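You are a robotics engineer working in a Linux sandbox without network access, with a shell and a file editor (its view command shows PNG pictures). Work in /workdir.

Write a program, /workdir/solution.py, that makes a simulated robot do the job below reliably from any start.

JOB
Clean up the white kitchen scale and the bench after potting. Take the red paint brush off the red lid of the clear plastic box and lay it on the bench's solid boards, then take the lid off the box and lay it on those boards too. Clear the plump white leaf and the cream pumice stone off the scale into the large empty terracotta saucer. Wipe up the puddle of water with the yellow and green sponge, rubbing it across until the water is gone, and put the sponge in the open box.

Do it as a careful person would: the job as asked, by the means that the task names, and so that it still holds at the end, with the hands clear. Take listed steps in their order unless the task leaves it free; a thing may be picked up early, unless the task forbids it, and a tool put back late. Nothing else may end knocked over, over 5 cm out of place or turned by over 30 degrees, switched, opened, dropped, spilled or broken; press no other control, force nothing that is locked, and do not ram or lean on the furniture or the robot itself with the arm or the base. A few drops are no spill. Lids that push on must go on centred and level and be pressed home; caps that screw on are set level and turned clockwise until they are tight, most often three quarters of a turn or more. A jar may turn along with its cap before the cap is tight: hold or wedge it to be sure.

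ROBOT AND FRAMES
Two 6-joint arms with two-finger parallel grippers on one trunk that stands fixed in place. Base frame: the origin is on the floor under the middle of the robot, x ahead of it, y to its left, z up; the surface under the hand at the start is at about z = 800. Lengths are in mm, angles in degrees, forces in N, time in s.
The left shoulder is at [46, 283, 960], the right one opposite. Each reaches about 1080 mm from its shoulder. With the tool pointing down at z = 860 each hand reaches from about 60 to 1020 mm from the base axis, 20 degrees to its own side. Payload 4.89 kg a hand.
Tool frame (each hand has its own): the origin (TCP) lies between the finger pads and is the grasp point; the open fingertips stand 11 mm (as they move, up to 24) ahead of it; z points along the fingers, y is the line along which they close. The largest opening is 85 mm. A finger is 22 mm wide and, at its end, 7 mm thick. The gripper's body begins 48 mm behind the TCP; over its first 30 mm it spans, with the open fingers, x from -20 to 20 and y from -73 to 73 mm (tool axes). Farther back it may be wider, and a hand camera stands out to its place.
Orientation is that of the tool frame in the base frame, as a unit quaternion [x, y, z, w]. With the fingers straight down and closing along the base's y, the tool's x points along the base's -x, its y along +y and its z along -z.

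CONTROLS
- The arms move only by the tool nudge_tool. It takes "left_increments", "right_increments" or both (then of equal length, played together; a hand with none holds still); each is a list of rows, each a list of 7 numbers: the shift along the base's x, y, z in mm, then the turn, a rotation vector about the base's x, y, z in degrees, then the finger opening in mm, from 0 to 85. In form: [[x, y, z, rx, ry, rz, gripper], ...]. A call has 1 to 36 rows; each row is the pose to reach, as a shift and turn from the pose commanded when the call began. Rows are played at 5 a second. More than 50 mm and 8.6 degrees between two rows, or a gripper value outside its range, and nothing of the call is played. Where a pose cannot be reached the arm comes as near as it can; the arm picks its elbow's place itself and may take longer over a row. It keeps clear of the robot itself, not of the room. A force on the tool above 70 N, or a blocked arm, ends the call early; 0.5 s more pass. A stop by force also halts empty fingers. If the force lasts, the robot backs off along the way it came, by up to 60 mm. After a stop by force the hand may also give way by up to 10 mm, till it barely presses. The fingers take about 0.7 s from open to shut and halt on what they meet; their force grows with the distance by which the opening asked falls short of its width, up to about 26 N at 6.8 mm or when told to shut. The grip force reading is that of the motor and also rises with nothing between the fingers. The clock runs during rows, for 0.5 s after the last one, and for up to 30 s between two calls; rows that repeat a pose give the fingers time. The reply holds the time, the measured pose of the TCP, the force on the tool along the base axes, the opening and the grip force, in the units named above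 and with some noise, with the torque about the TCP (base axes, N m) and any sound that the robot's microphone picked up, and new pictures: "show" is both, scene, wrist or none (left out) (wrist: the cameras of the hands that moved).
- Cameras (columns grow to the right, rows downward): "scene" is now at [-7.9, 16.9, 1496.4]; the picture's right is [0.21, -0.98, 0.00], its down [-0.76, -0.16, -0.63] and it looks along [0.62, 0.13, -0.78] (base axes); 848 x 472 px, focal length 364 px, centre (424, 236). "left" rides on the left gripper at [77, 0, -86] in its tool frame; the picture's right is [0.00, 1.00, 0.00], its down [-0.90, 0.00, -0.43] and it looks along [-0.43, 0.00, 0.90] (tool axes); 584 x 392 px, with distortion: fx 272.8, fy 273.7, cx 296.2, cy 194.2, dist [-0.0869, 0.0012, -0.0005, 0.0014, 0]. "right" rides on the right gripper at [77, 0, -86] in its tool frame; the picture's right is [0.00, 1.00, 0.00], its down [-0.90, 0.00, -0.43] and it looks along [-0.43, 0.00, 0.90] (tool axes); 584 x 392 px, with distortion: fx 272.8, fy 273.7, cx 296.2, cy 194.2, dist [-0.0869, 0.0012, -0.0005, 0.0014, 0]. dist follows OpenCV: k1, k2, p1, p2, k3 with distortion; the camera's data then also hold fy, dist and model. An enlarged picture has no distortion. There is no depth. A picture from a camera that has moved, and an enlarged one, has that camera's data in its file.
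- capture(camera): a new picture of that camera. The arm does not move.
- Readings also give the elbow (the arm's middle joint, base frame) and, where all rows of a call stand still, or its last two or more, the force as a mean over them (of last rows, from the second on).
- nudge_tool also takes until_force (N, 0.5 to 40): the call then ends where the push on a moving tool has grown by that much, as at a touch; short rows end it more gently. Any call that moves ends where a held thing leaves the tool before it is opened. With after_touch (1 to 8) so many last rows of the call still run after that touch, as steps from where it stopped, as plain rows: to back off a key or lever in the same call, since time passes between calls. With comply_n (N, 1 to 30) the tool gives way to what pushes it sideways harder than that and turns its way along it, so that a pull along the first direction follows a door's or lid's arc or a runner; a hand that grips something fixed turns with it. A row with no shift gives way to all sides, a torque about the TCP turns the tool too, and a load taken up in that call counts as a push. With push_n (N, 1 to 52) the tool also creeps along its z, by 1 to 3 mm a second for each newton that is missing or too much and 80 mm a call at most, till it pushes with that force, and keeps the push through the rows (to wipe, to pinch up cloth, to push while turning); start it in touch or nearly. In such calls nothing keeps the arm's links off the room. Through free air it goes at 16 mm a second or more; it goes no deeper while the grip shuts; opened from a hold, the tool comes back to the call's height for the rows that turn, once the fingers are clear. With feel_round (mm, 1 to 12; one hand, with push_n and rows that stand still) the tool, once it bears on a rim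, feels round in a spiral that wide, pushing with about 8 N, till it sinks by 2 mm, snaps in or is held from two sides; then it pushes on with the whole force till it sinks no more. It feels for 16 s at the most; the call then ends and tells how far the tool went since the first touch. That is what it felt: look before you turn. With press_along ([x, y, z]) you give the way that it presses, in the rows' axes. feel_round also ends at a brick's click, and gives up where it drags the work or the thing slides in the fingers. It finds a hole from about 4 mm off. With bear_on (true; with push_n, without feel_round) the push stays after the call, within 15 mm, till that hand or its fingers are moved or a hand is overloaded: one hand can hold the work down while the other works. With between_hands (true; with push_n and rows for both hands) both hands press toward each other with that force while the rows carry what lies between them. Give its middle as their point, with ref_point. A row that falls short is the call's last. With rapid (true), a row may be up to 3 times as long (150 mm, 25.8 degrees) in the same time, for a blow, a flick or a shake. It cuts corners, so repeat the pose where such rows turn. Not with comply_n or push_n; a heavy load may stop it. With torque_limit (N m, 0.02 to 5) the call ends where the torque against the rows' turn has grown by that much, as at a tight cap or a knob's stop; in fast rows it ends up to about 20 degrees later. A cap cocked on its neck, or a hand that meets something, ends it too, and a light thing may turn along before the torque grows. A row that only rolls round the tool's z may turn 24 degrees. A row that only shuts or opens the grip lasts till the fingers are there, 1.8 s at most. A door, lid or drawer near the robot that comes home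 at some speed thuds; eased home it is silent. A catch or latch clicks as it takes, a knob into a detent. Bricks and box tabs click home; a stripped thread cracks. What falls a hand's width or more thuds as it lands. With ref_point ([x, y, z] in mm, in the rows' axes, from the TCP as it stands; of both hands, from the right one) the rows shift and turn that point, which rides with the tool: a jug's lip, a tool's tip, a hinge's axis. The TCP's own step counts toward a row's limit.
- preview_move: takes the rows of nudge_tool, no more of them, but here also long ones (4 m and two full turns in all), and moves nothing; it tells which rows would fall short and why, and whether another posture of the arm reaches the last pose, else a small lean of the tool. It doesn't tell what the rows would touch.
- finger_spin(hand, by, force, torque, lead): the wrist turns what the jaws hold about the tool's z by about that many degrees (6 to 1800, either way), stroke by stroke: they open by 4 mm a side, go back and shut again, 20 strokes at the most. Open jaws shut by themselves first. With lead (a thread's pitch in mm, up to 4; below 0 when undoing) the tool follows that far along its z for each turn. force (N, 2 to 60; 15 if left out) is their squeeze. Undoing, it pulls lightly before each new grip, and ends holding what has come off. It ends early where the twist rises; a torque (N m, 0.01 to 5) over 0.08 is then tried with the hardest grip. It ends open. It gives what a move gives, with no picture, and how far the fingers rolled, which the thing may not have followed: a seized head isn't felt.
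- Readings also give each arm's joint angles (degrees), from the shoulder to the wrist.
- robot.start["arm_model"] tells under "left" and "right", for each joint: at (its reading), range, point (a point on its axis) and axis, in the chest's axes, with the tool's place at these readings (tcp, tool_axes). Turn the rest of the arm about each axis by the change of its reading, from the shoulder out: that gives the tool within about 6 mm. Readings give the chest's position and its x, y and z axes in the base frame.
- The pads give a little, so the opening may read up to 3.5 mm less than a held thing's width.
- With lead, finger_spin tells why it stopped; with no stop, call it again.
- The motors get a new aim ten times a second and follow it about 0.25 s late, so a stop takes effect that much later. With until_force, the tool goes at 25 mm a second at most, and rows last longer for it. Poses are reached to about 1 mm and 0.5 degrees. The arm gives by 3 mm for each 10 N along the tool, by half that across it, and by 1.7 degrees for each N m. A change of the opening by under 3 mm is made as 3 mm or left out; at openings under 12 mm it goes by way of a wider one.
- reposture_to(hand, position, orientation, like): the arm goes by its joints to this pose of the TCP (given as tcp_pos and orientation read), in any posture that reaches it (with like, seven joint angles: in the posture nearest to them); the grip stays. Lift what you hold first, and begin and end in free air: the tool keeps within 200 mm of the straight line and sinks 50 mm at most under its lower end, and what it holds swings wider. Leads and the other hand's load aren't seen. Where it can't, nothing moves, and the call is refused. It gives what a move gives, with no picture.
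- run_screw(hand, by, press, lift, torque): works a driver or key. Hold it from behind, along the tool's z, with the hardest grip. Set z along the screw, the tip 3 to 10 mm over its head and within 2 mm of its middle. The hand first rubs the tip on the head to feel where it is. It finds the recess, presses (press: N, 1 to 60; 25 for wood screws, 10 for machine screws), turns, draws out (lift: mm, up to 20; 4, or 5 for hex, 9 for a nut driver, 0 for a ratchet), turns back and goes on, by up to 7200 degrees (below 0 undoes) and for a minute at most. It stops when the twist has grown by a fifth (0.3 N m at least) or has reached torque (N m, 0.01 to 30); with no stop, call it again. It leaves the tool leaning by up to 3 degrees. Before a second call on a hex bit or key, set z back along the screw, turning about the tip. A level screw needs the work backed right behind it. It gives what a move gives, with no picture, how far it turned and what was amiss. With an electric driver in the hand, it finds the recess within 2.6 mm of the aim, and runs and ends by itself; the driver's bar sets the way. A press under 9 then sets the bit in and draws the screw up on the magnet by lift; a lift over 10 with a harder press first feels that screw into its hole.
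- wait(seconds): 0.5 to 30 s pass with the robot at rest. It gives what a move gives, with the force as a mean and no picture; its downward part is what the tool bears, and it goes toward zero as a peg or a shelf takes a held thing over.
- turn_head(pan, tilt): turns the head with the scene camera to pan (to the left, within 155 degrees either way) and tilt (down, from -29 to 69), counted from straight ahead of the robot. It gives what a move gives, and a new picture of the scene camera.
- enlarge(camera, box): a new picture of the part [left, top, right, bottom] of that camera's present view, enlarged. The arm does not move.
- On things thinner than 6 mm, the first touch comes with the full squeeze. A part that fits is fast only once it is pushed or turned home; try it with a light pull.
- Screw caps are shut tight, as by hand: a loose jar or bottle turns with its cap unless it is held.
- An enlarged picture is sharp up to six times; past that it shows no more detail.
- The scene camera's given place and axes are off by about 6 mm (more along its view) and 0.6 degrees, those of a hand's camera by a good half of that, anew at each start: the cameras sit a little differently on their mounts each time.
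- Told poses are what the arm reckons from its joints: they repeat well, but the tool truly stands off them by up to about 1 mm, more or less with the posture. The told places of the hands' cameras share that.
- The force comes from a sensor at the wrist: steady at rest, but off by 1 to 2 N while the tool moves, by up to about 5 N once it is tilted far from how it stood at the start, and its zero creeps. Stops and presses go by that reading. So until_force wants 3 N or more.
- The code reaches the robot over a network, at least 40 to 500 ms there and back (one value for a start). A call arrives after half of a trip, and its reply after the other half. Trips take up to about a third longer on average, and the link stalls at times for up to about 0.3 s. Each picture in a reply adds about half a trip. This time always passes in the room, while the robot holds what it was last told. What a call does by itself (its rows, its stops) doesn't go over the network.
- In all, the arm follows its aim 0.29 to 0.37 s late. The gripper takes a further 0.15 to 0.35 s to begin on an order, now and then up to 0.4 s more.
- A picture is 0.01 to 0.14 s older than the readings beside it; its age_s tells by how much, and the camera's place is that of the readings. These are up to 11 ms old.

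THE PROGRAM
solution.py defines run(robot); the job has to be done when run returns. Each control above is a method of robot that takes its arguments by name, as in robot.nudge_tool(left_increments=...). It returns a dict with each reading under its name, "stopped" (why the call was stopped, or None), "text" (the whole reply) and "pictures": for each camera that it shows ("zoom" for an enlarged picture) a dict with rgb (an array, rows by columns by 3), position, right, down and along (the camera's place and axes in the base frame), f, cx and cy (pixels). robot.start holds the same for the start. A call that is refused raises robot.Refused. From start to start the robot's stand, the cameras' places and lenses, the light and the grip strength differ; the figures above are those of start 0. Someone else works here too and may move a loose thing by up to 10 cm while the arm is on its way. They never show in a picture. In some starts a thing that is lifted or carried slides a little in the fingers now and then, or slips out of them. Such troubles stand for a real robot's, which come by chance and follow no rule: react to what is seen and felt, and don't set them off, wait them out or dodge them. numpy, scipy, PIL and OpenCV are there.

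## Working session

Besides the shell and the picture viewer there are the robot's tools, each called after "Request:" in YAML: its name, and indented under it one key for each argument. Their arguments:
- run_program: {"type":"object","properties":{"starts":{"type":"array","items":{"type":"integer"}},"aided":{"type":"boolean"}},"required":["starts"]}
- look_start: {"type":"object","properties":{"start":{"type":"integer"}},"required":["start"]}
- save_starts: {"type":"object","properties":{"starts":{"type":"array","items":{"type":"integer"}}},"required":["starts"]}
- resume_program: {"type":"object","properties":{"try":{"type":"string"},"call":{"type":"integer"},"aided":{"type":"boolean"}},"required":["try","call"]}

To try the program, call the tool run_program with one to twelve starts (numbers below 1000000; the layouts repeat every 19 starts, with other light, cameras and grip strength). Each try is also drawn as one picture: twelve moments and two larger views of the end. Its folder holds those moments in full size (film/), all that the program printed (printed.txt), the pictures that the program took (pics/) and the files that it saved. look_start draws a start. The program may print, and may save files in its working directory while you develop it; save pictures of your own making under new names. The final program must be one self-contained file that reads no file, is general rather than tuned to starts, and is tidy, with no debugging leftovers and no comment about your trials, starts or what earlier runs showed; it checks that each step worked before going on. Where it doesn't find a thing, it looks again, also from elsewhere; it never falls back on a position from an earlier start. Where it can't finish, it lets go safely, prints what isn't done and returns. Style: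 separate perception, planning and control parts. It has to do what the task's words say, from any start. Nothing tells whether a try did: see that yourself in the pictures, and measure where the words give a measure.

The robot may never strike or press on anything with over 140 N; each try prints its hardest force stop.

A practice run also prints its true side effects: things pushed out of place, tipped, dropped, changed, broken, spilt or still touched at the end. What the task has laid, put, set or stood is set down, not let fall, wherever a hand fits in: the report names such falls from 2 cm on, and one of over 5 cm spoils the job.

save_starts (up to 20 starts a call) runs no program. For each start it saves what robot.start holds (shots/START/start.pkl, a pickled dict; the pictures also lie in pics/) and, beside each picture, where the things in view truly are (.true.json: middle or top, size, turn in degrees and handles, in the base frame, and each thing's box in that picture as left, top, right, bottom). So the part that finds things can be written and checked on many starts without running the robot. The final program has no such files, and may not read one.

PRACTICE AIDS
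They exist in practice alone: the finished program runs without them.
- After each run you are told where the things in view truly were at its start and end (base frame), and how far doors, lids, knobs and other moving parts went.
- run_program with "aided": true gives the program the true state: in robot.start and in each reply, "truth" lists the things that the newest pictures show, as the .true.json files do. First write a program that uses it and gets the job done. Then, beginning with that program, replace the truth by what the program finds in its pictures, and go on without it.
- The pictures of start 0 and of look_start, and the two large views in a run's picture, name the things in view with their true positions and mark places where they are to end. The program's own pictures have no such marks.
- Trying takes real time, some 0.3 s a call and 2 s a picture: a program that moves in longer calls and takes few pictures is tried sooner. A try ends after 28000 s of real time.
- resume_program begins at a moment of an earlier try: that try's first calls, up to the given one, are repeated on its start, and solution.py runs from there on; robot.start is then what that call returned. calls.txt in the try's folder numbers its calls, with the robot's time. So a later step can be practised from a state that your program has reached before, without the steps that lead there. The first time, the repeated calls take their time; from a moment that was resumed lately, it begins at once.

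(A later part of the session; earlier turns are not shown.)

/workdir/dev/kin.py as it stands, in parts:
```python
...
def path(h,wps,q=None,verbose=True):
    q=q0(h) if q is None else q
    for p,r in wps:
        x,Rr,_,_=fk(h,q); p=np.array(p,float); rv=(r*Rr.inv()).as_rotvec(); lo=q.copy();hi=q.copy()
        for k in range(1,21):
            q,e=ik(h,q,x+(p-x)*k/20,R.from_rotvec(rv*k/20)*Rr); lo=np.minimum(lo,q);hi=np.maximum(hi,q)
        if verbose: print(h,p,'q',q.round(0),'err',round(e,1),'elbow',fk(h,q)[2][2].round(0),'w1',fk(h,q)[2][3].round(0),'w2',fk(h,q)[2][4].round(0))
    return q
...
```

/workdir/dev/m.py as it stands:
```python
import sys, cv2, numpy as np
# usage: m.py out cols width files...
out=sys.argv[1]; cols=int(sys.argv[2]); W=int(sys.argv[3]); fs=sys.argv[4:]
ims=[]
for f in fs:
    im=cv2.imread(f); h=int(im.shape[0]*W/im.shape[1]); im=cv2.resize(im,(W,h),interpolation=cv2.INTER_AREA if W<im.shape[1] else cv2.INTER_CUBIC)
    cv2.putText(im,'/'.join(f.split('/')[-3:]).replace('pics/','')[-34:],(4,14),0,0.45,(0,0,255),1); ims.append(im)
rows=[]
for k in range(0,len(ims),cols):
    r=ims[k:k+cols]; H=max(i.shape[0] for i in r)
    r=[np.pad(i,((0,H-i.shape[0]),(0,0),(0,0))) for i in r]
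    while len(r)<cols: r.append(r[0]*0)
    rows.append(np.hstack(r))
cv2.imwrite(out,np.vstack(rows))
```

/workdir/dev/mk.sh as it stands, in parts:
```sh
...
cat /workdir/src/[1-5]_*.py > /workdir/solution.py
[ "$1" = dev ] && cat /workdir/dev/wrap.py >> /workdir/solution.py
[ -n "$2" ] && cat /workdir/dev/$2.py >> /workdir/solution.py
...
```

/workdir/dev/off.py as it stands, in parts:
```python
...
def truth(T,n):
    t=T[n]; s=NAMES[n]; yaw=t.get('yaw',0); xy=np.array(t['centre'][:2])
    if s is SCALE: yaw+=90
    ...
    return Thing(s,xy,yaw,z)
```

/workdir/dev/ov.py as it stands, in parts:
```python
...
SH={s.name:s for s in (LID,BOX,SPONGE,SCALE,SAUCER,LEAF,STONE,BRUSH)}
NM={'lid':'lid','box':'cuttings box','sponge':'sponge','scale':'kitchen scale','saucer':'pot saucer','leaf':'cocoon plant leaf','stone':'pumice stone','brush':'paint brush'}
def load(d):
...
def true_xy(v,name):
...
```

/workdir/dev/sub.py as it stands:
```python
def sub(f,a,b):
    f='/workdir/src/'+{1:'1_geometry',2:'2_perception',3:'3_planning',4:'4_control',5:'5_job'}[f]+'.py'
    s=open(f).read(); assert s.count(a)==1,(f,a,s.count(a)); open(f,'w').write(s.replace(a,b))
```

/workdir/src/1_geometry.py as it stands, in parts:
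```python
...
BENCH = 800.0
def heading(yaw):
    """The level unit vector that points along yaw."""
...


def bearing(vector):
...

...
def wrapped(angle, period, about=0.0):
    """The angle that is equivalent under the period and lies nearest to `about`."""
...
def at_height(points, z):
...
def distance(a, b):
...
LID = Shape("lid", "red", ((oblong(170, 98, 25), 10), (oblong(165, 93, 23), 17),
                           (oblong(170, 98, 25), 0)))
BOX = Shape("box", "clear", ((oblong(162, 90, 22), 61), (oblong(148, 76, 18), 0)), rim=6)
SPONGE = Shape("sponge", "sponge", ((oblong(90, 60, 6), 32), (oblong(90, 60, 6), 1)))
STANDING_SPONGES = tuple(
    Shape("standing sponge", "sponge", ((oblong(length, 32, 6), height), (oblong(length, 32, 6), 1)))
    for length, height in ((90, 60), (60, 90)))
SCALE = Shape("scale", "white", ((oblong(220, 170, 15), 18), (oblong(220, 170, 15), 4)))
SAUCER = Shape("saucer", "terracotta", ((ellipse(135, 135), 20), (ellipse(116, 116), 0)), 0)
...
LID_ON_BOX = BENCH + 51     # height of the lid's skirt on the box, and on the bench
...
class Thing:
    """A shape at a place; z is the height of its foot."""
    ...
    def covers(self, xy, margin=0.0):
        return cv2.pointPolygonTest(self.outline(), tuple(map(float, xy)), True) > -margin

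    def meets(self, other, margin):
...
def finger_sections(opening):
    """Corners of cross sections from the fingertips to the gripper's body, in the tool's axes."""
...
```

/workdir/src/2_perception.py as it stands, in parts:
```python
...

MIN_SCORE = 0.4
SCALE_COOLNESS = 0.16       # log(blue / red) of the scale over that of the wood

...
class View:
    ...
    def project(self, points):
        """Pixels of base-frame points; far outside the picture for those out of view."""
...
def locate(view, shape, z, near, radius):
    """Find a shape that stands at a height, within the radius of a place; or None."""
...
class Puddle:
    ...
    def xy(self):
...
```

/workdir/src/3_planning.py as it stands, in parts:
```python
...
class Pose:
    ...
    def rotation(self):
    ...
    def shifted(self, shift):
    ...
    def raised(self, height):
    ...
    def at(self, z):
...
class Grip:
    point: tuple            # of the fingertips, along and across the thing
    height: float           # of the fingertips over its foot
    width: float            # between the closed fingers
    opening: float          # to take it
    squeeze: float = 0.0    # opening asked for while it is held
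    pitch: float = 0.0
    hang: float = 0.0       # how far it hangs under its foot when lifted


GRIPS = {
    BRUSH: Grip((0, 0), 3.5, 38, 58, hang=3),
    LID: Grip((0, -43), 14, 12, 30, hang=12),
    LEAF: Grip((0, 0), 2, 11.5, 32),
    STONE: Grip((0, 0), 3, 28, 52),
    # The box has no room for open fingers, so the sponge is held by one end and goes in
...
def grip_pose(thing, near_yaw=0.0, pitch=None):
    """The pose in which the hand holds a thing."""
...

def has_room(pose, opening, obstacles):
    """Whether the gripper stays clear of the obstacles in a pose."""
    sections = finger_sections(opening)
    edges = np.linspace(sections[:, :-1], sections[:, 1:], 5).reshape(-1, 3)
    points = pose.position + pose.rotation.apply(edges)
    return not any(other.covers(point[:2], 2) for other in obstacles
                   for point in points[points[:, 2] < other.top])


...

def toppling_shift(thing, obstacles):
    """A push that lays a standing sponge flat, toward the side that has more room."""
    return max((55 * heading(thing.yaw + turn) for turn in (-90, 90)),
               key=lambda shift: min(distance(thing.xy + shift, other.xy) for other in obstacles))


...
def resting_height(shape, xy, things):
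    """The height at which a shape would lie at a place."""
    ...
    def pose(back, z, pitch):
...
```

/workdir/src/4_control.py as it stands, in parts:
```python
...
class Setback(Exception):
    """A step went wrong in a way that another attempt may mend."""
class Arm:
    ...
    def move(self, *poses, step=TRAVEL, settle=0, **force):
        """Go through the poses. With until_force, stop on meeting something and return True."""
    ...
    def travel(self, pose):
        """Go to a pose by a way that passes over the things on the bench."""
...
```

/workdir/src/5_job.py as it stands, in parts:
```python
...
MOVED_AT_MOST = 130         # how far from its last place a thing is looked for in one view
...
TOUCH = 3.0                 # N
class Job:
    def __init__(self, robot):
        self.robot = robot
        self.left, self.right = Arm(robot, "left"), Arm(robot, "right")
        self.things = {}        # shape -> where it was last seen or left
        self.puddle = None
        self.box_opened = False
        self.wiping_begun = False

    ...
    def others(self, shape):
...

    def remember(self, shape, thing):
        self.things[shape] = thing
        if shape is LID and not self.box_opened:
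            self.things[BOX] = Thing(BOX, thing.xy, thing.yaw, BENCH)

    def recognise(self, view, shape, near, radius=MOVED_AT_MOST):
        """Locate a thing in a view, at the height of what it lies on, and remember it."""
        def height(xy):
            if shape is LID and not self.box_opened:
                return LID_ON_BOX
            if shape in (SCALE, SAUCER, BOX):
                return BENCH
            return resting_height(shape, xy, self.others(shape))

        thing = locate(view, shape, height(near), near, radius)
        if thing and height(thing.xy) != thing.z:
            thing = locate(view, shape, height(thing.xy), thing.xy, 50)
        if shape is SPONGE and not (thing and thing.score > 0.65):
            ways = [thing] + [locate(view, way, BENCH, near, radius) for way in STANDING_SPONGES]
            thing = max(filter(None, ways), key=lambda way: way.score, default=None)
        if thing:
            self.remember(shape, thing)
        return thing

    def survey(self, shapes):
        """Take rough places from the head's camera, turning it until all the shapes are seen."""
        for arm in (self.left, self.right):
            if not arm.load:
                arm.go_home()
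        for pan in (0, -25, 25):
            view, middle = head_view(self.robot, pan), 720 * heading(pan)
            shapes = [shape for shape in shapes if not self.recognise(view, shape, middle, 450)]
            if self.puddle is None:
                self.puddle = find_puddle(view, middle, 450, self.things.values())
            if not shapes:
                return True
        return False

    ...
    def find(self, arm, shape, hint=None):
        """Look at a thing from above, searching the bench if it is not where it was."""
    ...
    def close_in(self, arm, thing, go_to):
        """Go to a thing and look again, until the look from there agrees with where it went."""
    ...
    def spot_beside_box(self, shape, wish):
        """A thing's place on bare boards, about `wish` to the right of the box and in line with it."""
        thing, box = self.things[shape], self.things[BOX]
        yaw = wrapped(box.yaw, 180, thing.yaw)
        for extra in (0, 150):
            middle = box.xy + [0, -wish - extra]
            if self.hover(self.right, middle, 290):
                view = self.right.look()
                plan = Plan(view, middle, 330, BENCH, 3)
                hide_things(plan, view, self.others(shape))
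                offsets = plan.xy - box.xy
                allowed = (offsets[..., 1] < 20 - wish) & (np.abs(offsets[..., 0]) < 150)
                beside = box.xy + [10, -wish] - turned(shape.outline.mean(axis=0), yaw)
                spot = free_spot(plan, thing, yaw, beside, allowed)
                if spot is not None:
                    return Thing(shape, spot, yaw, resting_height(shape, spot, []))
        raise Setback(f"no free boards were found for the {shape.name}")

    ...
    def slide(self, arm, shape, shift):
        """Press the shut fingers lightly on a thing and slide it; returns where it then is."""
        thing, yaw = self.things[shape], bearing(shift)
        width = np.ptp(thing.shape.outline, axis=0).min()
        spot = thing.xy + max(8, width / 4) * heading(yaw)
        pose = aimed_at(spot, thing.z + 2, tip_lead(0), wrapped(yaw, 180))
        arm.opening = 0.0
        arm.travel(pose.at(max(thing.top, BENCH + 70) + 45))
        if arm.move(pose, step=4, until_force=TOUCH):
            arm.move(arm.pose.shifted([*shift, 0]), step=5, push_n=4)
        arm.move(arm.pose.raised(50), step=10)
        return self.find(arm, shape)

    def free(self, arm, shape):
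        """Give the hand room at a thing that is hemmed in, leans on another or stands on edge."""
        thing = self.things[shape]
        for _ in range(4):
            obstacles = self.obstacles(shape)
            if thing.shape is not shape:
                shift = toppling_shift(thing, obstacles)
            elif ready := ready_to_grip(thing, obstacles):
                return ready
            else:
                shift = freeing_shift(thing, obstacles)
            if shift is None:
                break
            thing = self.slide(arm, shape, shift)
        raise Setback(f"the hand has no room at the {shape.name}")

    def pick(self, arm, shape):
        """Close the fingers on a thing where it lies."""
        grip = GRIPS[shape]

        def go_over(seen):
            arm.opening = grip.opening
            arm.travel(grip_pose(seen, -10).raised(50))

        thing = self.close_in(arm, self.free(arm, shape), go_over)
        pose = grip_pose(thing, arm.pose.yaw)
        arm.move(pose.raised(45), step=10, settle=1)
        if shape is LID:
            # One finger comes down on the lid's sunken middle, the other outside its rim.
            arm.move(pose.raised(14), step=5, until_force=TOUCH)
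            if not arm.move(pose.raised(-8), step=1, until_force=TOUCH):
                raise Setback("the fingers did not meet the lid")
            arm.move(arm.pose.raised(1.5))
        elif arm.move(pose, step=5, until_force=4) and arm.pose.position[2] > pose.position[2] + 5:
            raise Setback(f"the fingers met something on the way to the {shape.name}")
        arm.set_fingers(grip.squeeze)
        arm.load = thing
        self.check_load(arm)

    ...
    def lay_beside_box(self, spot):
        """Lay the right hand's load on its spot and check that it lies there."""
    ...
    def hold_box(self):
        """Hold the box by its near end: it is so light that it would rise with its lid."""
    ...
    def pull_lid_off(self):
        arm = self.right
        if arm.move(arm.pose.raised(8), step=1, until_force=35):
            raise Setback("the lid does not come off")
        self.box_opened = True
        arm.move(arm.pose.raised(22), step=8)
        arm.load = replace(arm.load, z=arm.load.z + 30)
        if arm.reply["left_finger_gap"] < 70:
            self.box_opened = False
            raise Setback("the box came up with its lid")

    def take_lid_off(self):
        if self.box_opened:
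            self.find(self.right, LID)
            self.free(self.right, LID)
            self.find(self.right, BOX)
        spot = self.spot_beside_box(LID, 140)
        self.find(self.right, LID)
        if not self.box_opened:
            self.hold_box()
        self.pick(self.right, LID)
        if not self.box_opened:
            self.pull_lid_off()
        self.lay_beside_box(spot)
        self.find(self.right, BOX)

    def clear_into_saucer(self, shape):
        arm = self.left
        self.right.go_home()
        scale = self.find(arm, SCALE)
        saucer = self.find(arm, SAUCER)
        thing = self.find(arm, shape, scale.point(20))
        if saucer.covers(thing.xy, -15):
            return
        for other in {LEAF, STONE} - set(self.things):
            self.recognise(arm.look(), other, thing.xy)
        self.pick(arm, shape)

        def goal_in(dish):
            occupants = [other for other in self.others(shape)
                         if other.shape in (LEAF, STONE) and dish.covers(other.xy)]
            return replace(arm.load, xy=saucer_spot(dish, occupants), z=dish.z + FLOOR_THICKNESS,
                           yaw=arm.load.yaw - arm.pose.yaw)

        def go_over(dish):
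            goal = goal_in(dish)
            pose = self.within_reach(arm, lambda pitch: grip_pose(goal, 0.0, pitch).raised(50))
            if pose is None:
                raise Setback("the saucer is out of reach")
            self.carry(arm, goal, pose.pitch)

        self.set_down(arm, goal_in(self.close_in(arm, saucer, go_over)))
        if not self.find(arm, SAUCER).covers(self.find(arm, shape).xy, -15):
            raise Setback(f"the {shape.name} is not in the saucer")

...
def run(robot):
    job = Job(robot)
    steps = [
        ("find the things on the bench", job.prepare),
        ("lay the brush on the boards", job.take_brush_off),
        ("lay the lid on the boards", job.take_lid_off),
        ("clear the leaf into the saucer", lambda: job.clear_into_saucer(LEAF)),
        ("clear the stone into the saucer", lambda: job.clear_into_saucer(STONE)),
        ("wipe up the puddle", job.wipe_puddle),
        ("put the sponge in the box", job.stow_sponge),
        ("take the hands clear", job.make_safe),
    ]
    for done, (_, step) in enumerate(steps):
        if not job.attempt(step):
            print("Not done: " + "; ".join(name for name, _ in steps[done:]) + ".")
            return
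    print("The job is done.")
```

```bash
cd /workdir && p(){ ls runs/023_start$1/pics/*right.png | sed -n "$2p"; }; grep -n -E "^(2[0-9]|3[0-9]) " runs/023_start17/calls.txt | head -0; python3 dev/m.py viz/a.png 3 480 $(p 17 9) $(p 17 10) $(p 21 19) $(p 21 21) $(p 22 17) $(p 18 21) runs/023_start18/film/11* runs/023_start21/film/11* runs/023_start22/film/11*; grep -v -E "capture|preview" runs/023_start21/log.txt | grep -m1 -A22 "gap 30\.[0-9] .*" >/dev/null; grep -v -E "capture|preview" runs/023_start21/log.txt | tail -n 26 | head -14 | cut -c1-100;  grep -v -E "capture|preview" runs/023_start22/log.txt | tail -n 14 | cut -c1-100
```

```text
   LOC lid [ 675. -301.] yaw -1 z 805 s 0.59 err [26.7  2.1] -0
271 t458 r 9 [ 500. -450. 1100.] gap 85.3 gf 0.1 F [0.2, -0.7, -0.3] 
273 t461 r 8 [ 675. -300.  990.] gap 85.3 gf 0.1 F [0.2, -0.7, 0.0] 
   LOC lid [ 721. -282.] yaw 90 z 805 s 0.46 err [73.5 20.8] -89
276 t464 r 4 [ 722. -282.  991.] gap 85.3 gf 0.0 F [0.3, -0.7, -0.5] 
   LOC lid [ 673. -295.] yaw -1 z 805 s 0.62 err [24.7  7.7] 0
279 t469 r 12 [670. 151. 991.] gap 85.3 gf 0.0 F [0.9, 0.0, 0.7] 
   LOC box [669. 150.] yaw 0 z 800 s 0.43 err [ 18.1 453.4] 0
282 t472 r 6 [ 669.   11. 1091.] gap 85.3 gf 0.1 F [0.1, -0.4, -0.3] 
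285 t476 r 10 [ 673. -295.  990.] gap 85.3 gf 0.0 F [0.4, -0.2, 0.3] 
   LOC lid [ 722. -284.] yaw 90 z 805 s 0.46 err [74.  19.1] -89
288 t478 r 4 [ 723. -284.  990.] gap 85.3 gf 0.0 F [0.2, -0.4, 0.3] 
   LOC lid [ 673. -295.] yaw -1 z 805 s 0.62 err [24.6  8.3] 0
290 t482 r 6 [ 672. -338.  896.] gap 29.9 gf 0.2 F [0.6, 0.6, 5.7] 
   LOC lid [ 703. -298.] yaw 7 z 805 s 0.77 err [-2.9 14.6] 4
287 t522 r 3 [ 708. -341.  893.] gap 29.7 gf 0.1 F [0.4, -0.1, 0.3] 
   LOC lid [ 701. -294.] yaw 12 z 805 s 0.52 err [-5.2 19.2] 9
289 t525 r 2 [ 710. -336.  888.] gap 29.7 gf 0.2 F [0.2, -0.4, 0.2] 
290 t527 r 7 [ 710. -336.  869.] gap 29.7 gf 0.0 F [0.5, -0.2, 0.7] stopped in row 7 (right hand): T
291 t529 r 34 [ 710. -336.  868.] gap 29.7 gf 0.0 F [0.5, -0.9, 1.2] stopped in row 5 (right hand): 
292 t530 r 1 [ 710. -336.  870.] gap 29.7 gf 0.0 F [0.5, -0.1, 0.3] 
293 t532 r 3 [ 710. -336.  870.] gap 0.0 gf 36.6 F [0.5, -0.2, 0.0] 
294 t535 r 15 [ 711. -336.  852.] gap 0.0 gf 35.8 F [0.6, -0.2, 0.7] stopped in row 9 (right hand): 
295 t536 r 3 [ 711. -336.  852.] gap 13.9 gf 0.1 F [0.7, -0.2, 1.4] 
      true lid [705.0, -311.0, 842.0] -> [703.0, -303.0, 842.0] 3.0 49
296 t539 r 5 [ 710. -336.  902.] gap 13.9 gf 0.2 F [0.6, 0.4, -0.2] 
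297 t540 r 2 [ 710. -336.  950.] gap 13.9 gf 0.1 F [0.3, -0.2, -0.6] 
298 t543 r 9 [ 500. -450. 1099.] gap 85.1 gf 0.1 F [0.7, 0.0, -0.1] 
```

View /workdir/viz/a.png

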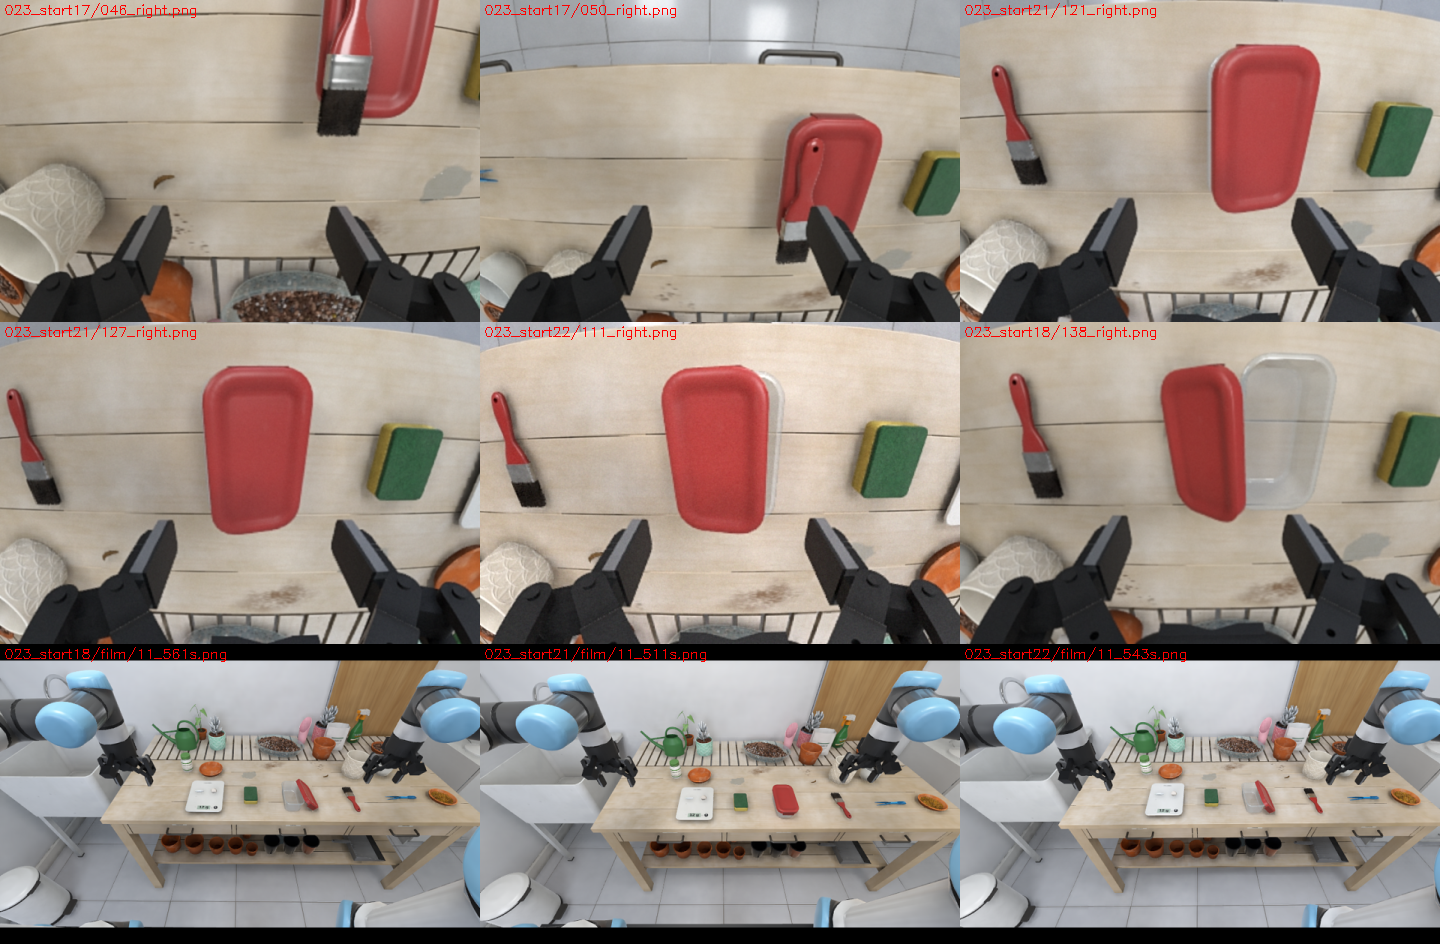

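```bash
cd /workdir && python3 - <<'EOF'
import sys; sys.path.insert(0,'/workdir/dev')
from sub import sub
s=open('src/3_planning.py').read()
a=s.index('def has_room('); b=s.index('def toppling_shift')
s=s[:a]+'''def has_room(pose, opening, obstacles, margin):
    """Whether the gripper stays clear of the obstacles in a pose."""
    sections = finger_sections(opening)
    edges = np.linspace(sections[:, :-1], sections[:, 1:], 5).reshape(-1, 3)
    points = pose.position + pose.rotation.apply(edges)
    return not any(other.covers(points[points[:, 2] < other.top, :2], margin) for other in obstacles)


def as_gripped(thing, obstacles, margin=4):
    """The thing's place and yaw as the hand can take it, or None if it is hemmed in."""
    grip, period = GRIPS[thing.shape], thing.shape.period
    for yaw in [wrapped(thing.yaw, period, -10)] if period else [0, -45, 45, -90]:
        for along in (0, grip.leeway, -grip.leeway):
            trial = replace(thing.moved(along * heading(yaw)), yaw=yaw)
            if has_room(grip_pose(trial, -10), grip.opening, obstacles, margin):
                return trial
    return None


def freeing_shift(thing, obstacles):
    """A short slide after which the hand has room to take a thing, or None."""
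    def frees(shift):
        moved = thing.moved(shift)
        return not any(moved.meets(other, 2) for other in obstacles) and as_gripped(moved, obstacles)

    for length in range(10, 130, 10):
        ways = [way for way in heading(np.arange(0, 360, 20)).T if frees(length * way)]
        if ways:
            middle = max(ways, key=lambda way: np.sum(np.dot(ways, way)))
            return next(filter(frees, np.outer(length + np.array([25, 12, 0]), middle)))
    return None


'''+s[b:]
open('src/3_planning.py','w').write(s)
sub(3,'''    hang: float = 0.0       # how far it hangs under its foot when lifted
''','''    hang: float = 0.0       # how far it hangs under its foot when lifted
    leeway: float = 0.0     # how far the point may shift along it
''')
sub(3,'LEAF: Grip((0, 0), 2, 11.5, 32),','LEAF: Grip((0, 0), 2, 11.5, 32, leeway=10),')
sub(1,'''        return cv2.pointPolygonTest(self.outline(), tuple(map(float, xy)), True) > -margin''',
'''        """Whether a place, or any of several, lies within the outline and a margin."""
        outline = self.outline()
        return any(cv2.pointPolygonTest(outline, tuple(place), True) > -margin
                   for place in np.reshape(xy, (-1, 2)).astype(float))''')
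s=open('src/5_job.py').read()
a=s.index('    def recognise('); b=s.index('    def survey(')
s=s[:a]+'''    def height_at(self, shape, xy):
        if shape is LID and self.box_home is None:
            return LID_ON_BOX
        if shape in (SCALE, SAUCER, BOX):
            return BENCH
        return resting_height(shape, xy, self.others(shape))

    def sightings(self, view, shape, near, radius):
        """Where a view may show a thing, for each height that it could lie at; likeliest first."""
        around = [near, *(near + radius * heading(np.arange(0, 360, 30)).T)]
        around += [other.xy for other in self.others(shape) if distance(other.xy, near) < radius]
        for z in dict.fromkeys(self.height_at(shape, place) for place in around):
            thing = locate(view, shape, z, near, radius)
            if thing and self.height_at(shape, thing.xy) != z:
                thing = locate(view, shape, self.height_at(shape, thing.xy), thing.xy, 50)
            yield thing
        if shape is SPONGE:
            yield from (locate(view, standing, BENCH, near, radius) for standing in STANDING_SPONGES)

    def recognise(self, view, shape, near, radius=MOVED_AT_MOST):
        """Locate a thing in a view and remember it; None if it is not there."""
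        best = None
        for thing in filter(None, self.sightings(view, shape, near, radius)):
            if best is None or thing.score > best.score:
                best = self.things[shape] = thing
            if best.score > SURE_SCORE:
                break
        if best and shape is LID and self.box_home is None:
            self.things[BOX] = Thing(BOX, best.xy, best.yaw, BENCH)
        return best

'''+s[b:]
a=s.index('    def remember('); b=s.index('    def height_at(')
s=s[:a]+s[b:]
a=s.index('    def free('); b=s.index('        pose = grip_pose(thing, arm.pose.yaw)\n        arm.move(pose.raised(45)')
s=s[:a]+'''    def free(self, arm, shape):
        """Give the hand room at a thing that is hemmed in or stands on edge."""
        for _ in range(4):
            thing, obstacles = self.things[shape], self.obstacles(shape)
            if thing.shape is not shape:
                shift = toppling_shift(thing, obstacles)
            elif as_gripped(thing, obstacles):
                return
            else:
                shift = freeing_shift(thing, obstacles)
            if shift is None:
                return
            self.slide(arm, shape, shift)

    def pick(self, arm, shape):
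        """Close the fingers on a thing where it lies."""
        grip = GRIPS[shape]

        def aim(seen):
            thing = seen.shape is shape and as_gripped(seen, self.obstacles(shape), 0)
            if not thing:
                raise Setback(f"the hand has no room at the {shape.name}")
            return thing

        def go_over(seen):
            arm.opening = grip.opening
            arm.travel(grip_pose(aim(seen), -10).raised(50))

        self.free(arm, shape)
        thing = aim(self.close_in(arm, self.things[shape], go_over))
'''+s[b:]
s=s.replace("        pose = grip_pose(thing, arm.pose.yaw)\n        arm.move(pose.raised(45)","        pose = grip_pose(thing, -10)\n        arm.move(pose.raised(45)")
a=s.index('    def take_lid_off('); b=s.index('    def clear_into_saucer(')
s=s[:a]+'''    def let_lid_down(self):
        """A lid that has fallen against the box comes down flat when the box is slid from under it."""
        for _ in range(2):
            lid, box = self.find(self.right, LID), self.things[BOX]
            if lid.z == LID_ON_BOX or not lid.meets(box, -6):
                return
            self.slide(self.right, BOX, 45 * heading(bearing(box.xy - lid.xy)))

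    def take_lid_off(self):
        if self.box_home is not None:
            self.let_lid_down()
        spot = self.spot_beside_box(LID, 140)
        self.find(self.right, LID)
        if self.box_home is None:
            self.hold_box()
        self.pick(self.right, LID)
        if self.box_home is None:
            self.pull_lid_off()
        self.lay_beside_box(spot)

    def restore_box(self):
        """Check on the open box, and slide it back if it was shifted."""
        box = self.find(self.right, BOX)
        if distance(box.xy, self.box_home) > 20:
            self.slide(self.right, BOX, self.box_home - box.xy)

'''+s[b:]
open('src/5_job.py','w').write(s)
sub(5,'''        self.box_opened = False
        self.wiping''','''        self.box_home = None    # where the box stood when it was opened; None while it is shut
        self.wiping''')
sub(5,'''        self.box_opened = True
''','''        self.box_home = self.things[BOX].xy
''')
sub(5,'''            self.box_opened = False
            raise''','''            self.box_home = None
            raise''')
sub(5,'''        yaw = wrapped(box.yaw, 180, thing.yaw)
        for extra in (0, 150):
            middle = box.xy + [0, -wish - extra]''','''        yaw = wrapped(box.yaw, 180, thing.yaw)
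        home = box.xy if self.box_home is None else self.box_home
        for extra in (0, 150):
            middle = home + [0, -wish - extra]''')
sub(5,'offsets = plan.xy - box.xy','offsets = plan.xy - home')
sub(5,'beside = box.xy + [10','beside = home + [10')
sub(5,'''        ("clear the leaf into''','''        ("check the open box's place", job.restore_box),
        ("clear the leaf into''')
sub(5,'''        if arm.move(pose, step=4, until_force=TOUCH):
            arm.move(arm.pose.shifted([*shift, 0]), step=5, push_n=4)
        arm.move(arm.pose.raised(50), step=10)
        return self.find(arm, shape)''','''        if arm.move(pose.raised(-4), step=4, until_force=TOUCH):
            arm.move(settle=3, push_n=4)
            arm.move(arm.pose.shifted([*shift, 0]), step=4, push_n=4)
        arm.move(pose.at(max(thing.top, arm.pose.position[2]) + 45).shifted([*(arm.pose.position - pose.position)[:2], 0]), step=10)
        self.find(arm, shape)''')
sub(5,'''        arm.move(pose.at(max(thing.top, arm.pose.position[2]) + 45).shifted([*(arm.pose.position - pose.position)[:2], 0]), step=10)
''','''        arm.move(arm.pose.at(above), step=10)
''')
sub(5,'''        arm.opening = 0.0
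        arm.travel(pose.at(max(thing.top, BENCH + 70) + 45))''','''        above = max(thing.top, BENCH + 70) + 45
        arm.opening = 0.0
        arm.travel(pose.at(above))''')
sub(5,'''slide it; returns where it then is."""''','''slide it."""''')
sub(2,'''MIN_SCORE = 0.4
''','''MIN_SCORE, SURE_SCORE = 0.4, 0.68
''')
EOF
cat > dev/bench.py <<'EOF'
"""positives and negatives for shapes on logged views"""
import sys,collections,multiprocessing as mp; sys.path.insert(0,'dev')
import ov; from ov import *
cv2.setNumThreads(1)
names=sys.argv[1].split(','); ov.MIN_SCORE=0.1
def zof(v,n):
    c=v.truth[NM[n]]['centre'][2]
    if n in('box','scale','saucer'): return 800.
    if n=='lid': return 851. if c>850 else 805.
    if n=='brush': return 868. if c>850 else 800.
    if n=='sponge': return 804. if c>818 else 800.
    c-={'leaf':5.5,'stone':11}[n]; return min((800.,804.,818.),key=lambda z:abs(z-c))
def work(d):
    out=[]
    for k,v in enumerate(load(d)):
        for n in {c[0] for c in v.calls}&set(names):
            if v.eye[2]>1300: continue
            near,rad=[(c[2],c[3]) for c in v.calls if c[0]==n][0]; xy=true_xy(v,n); z=zof(v,n); tr=v.truth[NM[n]]
            if distance(xy,near)<min(rad,60):
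                t=locate(v,SH[n],z,near,rad); out.append((n,'pos%d'%z,t.score if t else 0,distance(t.xy,xy) if t else 99,d,k))
            keep=v.open.copy(); m=np.zeros(keep.shape,np.uint8); th=Thing(SH[n],xy,tr.get('yaw',0)+(90 if n=='scale' else 0),z)
            pts=np.vstack([at_height(th.outline(6),zz) for zz in (z,th.top)]); cv2.fillConvexPoly(m,cv2.convexHull(v.project(pts).astype(np.int32)),1); v.open[m>0]=0
            t=locate(v,SH[n],z,near,130); v.open=keep
            out.append((n,'neg%d'%z,t.score if t else 0,0,d,k,t and t.xy.round()))
    return out
if __name__=='__main__':
    R=sum(mp.Pool().map(work,sys.argv[2:]),[]); G=collections.defaultdict(list)
    for r in R: G[r[:2]].append(r)
    for k,v in sorted(G.items()):
        s=np.array([r[2] for r in v]); e=np.array([r[3] for r in v])
        if k[1][0]=='p': w=v[s.argmin()]; print(k,len(v),'score',np.percentile(s,[0,5,20,50]).round(2),'err',np.percentile(e,[50,95,100]).round(1),w[4][5:],w[5])
        else: w=v[s.argmax()]; print(k,len(v),'score',np.percentile(s,[50,90,100]).round(2),w[4][5:],w[5],w[6])
EOF
nproc; echo runs/019_start{3,6,7,9,10,11,12,13,15,16} runs/018_start{1,4,8} runs/022_start{2,5,14} > dev/set1; time python3 dev/bench.py leaf,stone,box $(cat dev/set1)
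```

```text
2
('box', 'neg800') 49 score [0.14 0.28 0.37] 019_start6 11 [ 571. -268.]
('box', 'pos800') 49 score [0.58 0.61 0.67 0.71] err [0.8 1.5 1.6] 019_start6 31
('leaf', 'neg804') 16 score [0. 0. 0.] 019_start3 19 None
('leaf', 'neg818') 34 score [0.18 0.32 0.49] 019_start15 14 [629. 211.]
('leaf', 'pos804') 16 score [0.84 0.85 0.85 0.85] err [1.5 2.1 2.3] 019_start13 19
('leaf', 'pos818') 34 score [0.37 0.45 0.59 0.66] err [1.5 3.3 3.6] 022_start5 16
('stone', 'neg804') 16 score [0.18 0.2  0.21] 019_start10 26 [907. 124.]
('stone', 'neg818') 49 score [0.21 0.25 0.46] 022_start2 22 [571.  85.]
('stone', 'pos804') 16 score [0.77 0.81 0.84 0.88] err [2.4 3.5 3.8] 018_start4 26
('stone', 'pos818') 33 score [0.17 0.47 0.65 0.78] err [2.8 4.2 4.9] 019_start7 23
real	2m45.740s
user	5m14.235s
sys	0m4.493s
```

```bash
cd /workdir; ls; ls dev; wc -l src/*.py; cat src/1_geometry.py
```

```text
dev
pics
runs
shots
solution.py
src
src_v1
start0
viz
base.py
bench.py
collect.py
data.py
e1.py
e2.py
e3.py
e4.py
e5.py
e6.py
e7.py
e8.py
kin.py
lib.py
m.py
meas.py
mk.sh
mont.py
off.py
ov.py
scores.py
set1
sheet.py
sub.py
summ.py
t1.py
t2.py
t3.py
t4.py
t5.py
t6.py
t7.py
t8.py
t9.py
vis.py
wrap.py
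x_slip.py
x_sponge.py
  162 src/1_geometry.py
  327 src/2_perception.py
  201 src/3_planning.py
  139 src/4_control.py
  481 src/5_job.py
 1310 total
"""Clean up the kitchen scale and the potting bench.

The file has five parts: the things and their geometry, perception (pictures to poses),
planning (poses to spots, ways and strokes), control (arms and cameras) and the job.
Lengths are in mm and angles in degrees, in the robot's base frame.
"""
from dataclasses import dataclass, replace

import cv2
import numpy as np
from scipy import ndimage
from scipy.optimize import minimize
from scipy.spatial.transform import Rotation

# ======================================================================================
# Things and geometry
# ======================================================================================

BENCH = 800.0


def heading(yaw):
    """The level unit vector that points along yaw."""
    return np.array([np.cos(np.radians(yaw)), np.sin(np.radians(yaw))])


def bearing(vector):
    return float(np.degrees(np.arctan2(vector[1], vector[0])))


def turned(points, yaw):
    """Points of the plane, turned about its origin."""
    return np.asarray(points) @ np.array([heading(yaw), heading(yaw + 90)])


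def wrapped(angle, period, about=0.0):
    """The angle that is equivalent under the period and lies nearest to `about`."""
    return (angle - about + period / 2) % period - period / 2 + about


def at_height(points, z):
    points = np.asarray(points, float)
    return np.concatenate([points, np.full(points.shape[:-1] + (1,), z)], axis=-1)


def distance(a, b):
    return float(np.linalg.norm(np.subtract(a, b)))


def oblong(length, width, corner, along=0.0):
    """Outline of a rectangle with round corners, shifted `along` its length."""
    quarters = []
    for k, signs in enumerate([(1, 1), (-1, 1), (-1, -1), (1, -1)]):
        centre = np.multiply(signs, [length / 2 - corner, width / 2 - corner]) + [along, 0]
        quarters.append(centre + corner * heading(90 * k + np.linspace(5, 85, 9)).T)
    return np.vstack(quarters)


def ellipse(length, width):
    return heading(np.arange(0, 360, 10)).T * [length / 2, width / 2]


@dataclass(frozen=True, eq=False)
class Shape:
    """A convex body of one colour, given by outlines at heights over its foot."""
    name: str
    colour: str
    layers: tuple           # (outline, height) pairs, the widest outline first
    period: float = 180.0   # it looks the same after this turn; 0 if it is round
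    marks: tuple = ()       # (outline, colour) pairs of further parts that must be seen
    extent: object = None   # the whole thing's outline, where it is more than the body
    rim: float = 0.0        # width of the band that shows the colour, if the inside does not

    @property
    def outline(self):
        return self.layers[0][0] if self.extent is None else self.extent

    @property
    def height(self):
        return max(z for _, z in self.layers)


LID = Shape("lid", "red", ((oblong(170, 98, 25), 10), (oblong(165, 93, 23), 17),
                           (oblong(170, 98, 25), 0)))
BOX = Shape("box", "clear", ((oblong(162, 90, 22), 61), (oblong(148, 76, 18), 0)), rim=6)
SPONGE = Shape("sponge", "sponge", ((oblong(90, 60, 6), 32), (oblong(90, 60, 6), 1)))
STANDING_SPONGES = tuple(
    Shape("standing sponge", "sponge", ((oblong(length, 32, 6), height), (oblong(length, 32, 6), 1)))
    for length, height in ((90, 60), (60, 90)))
SCALE = Shape("scale", "white", ((oblong(220, 170, 15), 18), (oblong(220, 170, 15), 4)))
SAUCER = Shape("saucer", "terracotta", ((ellipse(135, 135), 20), (ellipse(116, 116), 0)), 0)
LEAF = Shape("leaf", "leaf", ((ellipse(47, 11), 5.5), (ellipse(28, 6), 10), (ellipse(28, 6), 1)),
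             marks=((ellipse(34, 6), "raised"),))
STONE = Shape("stone", "stone", ((ellipse(29, 29), 12), (ellipse(22, 22), 22), (ellipse(22, 22), 1)),
              0, marks=((ellipse(18, 18), "raised"),))
# The brush's origin is the middle of its ferrule; its yaw points to the bristles.
BRUSH = Shape("brush", "black", ((oblong(37, 38, 2, 32), 11), (oblong(37, 38, 2, 32), 3)), 360,
              marks=((oblong(18, 30, 2), "steel"), (oblong(60, 12, 2, -50), "red")),
              extent=oblong(165, 38, 4, -31))

LID_ON_BOX = BENCH + 51     # height of the lid's skirt on the box, and on the bench
LID_ON_BENCH = BENCH + 5
FLOOR_THICKNESS = 4         # of the box and of the saucer


@dataclass(frozen=True, eq=False)
class Thing:
    """A shape at a place; z is the height of its foot."""
    shape: Shape
    xy: np.ndarray
    yaw: float
    z: float
    score: float = 1.0

    @property
    def top(self):
        return self.z + self.shape.height

    def point(self, along, across=0.0):
        return self.xy + turned([along, across], self.yaw)

    def local(self, xy):
        return turned(np.subtract(xy, self.xy), -self.yaw)

    def moved(self, shift):
        return replace(self, xy=self.xy + shift)

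    def outline(self, margin=0.0):
        outline = self.shape.outline
        middle, half = outline.mean(axis=0), np.ptp(outline, axis=0) / 2
        grown = middle + (outline - middle) * (1 + margin / half)
        return (self.xy + turned(grown, self.yaw)).astype(np.float32)

    def covers(self, xy, margin=0.0):
        """Whether a place, or any of several, lies within the outline and a margin."""
        outline = self.outline()
        return any(cv2.pointPolygonTest(outline, tuple(place), True) > -margin
                   for place in np.reshape(xy, (-1, 2)).astype(float))

    def meets(self, other, margin):
        return cv2.intersectConvexConvex(self.outline(margin), other.outline())[0] > 0


def tool_rotation(yaw, pitch):
    """Fingers down at pitch 0; a positive pitch leans them toward yaw, across which they close."""
    return Rotation.from_euler("ZY", [yaw, 180 - pitch], degrees=True)


def tip_lead(opening):
    """How far the fingertips stand ahead of the TCP."""
    return float(np.interp(opening, [0, 20, 40, 60, 85], [24.5, 24.6, 22.8, 19.4, 11.3]))


def finger_sections(opening):
    """Corners of cross sections from the fingertips to the gripper's body, in the tool's axes."""
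    inner, tip = opening / 2, tip_lead(opening)
    sections = [(11, inner, inner + 9, tip), (13, inner, inner + 19, tip - 36),
                (20, inner - 5, 73, -48), (30, 0, 73, -62)]
    return np.array([[[(x, side * y, z) for x in (-half, half) for y in (near, far)]
                      for half, near, far, z in sections] for side in (-1, 1)])
```

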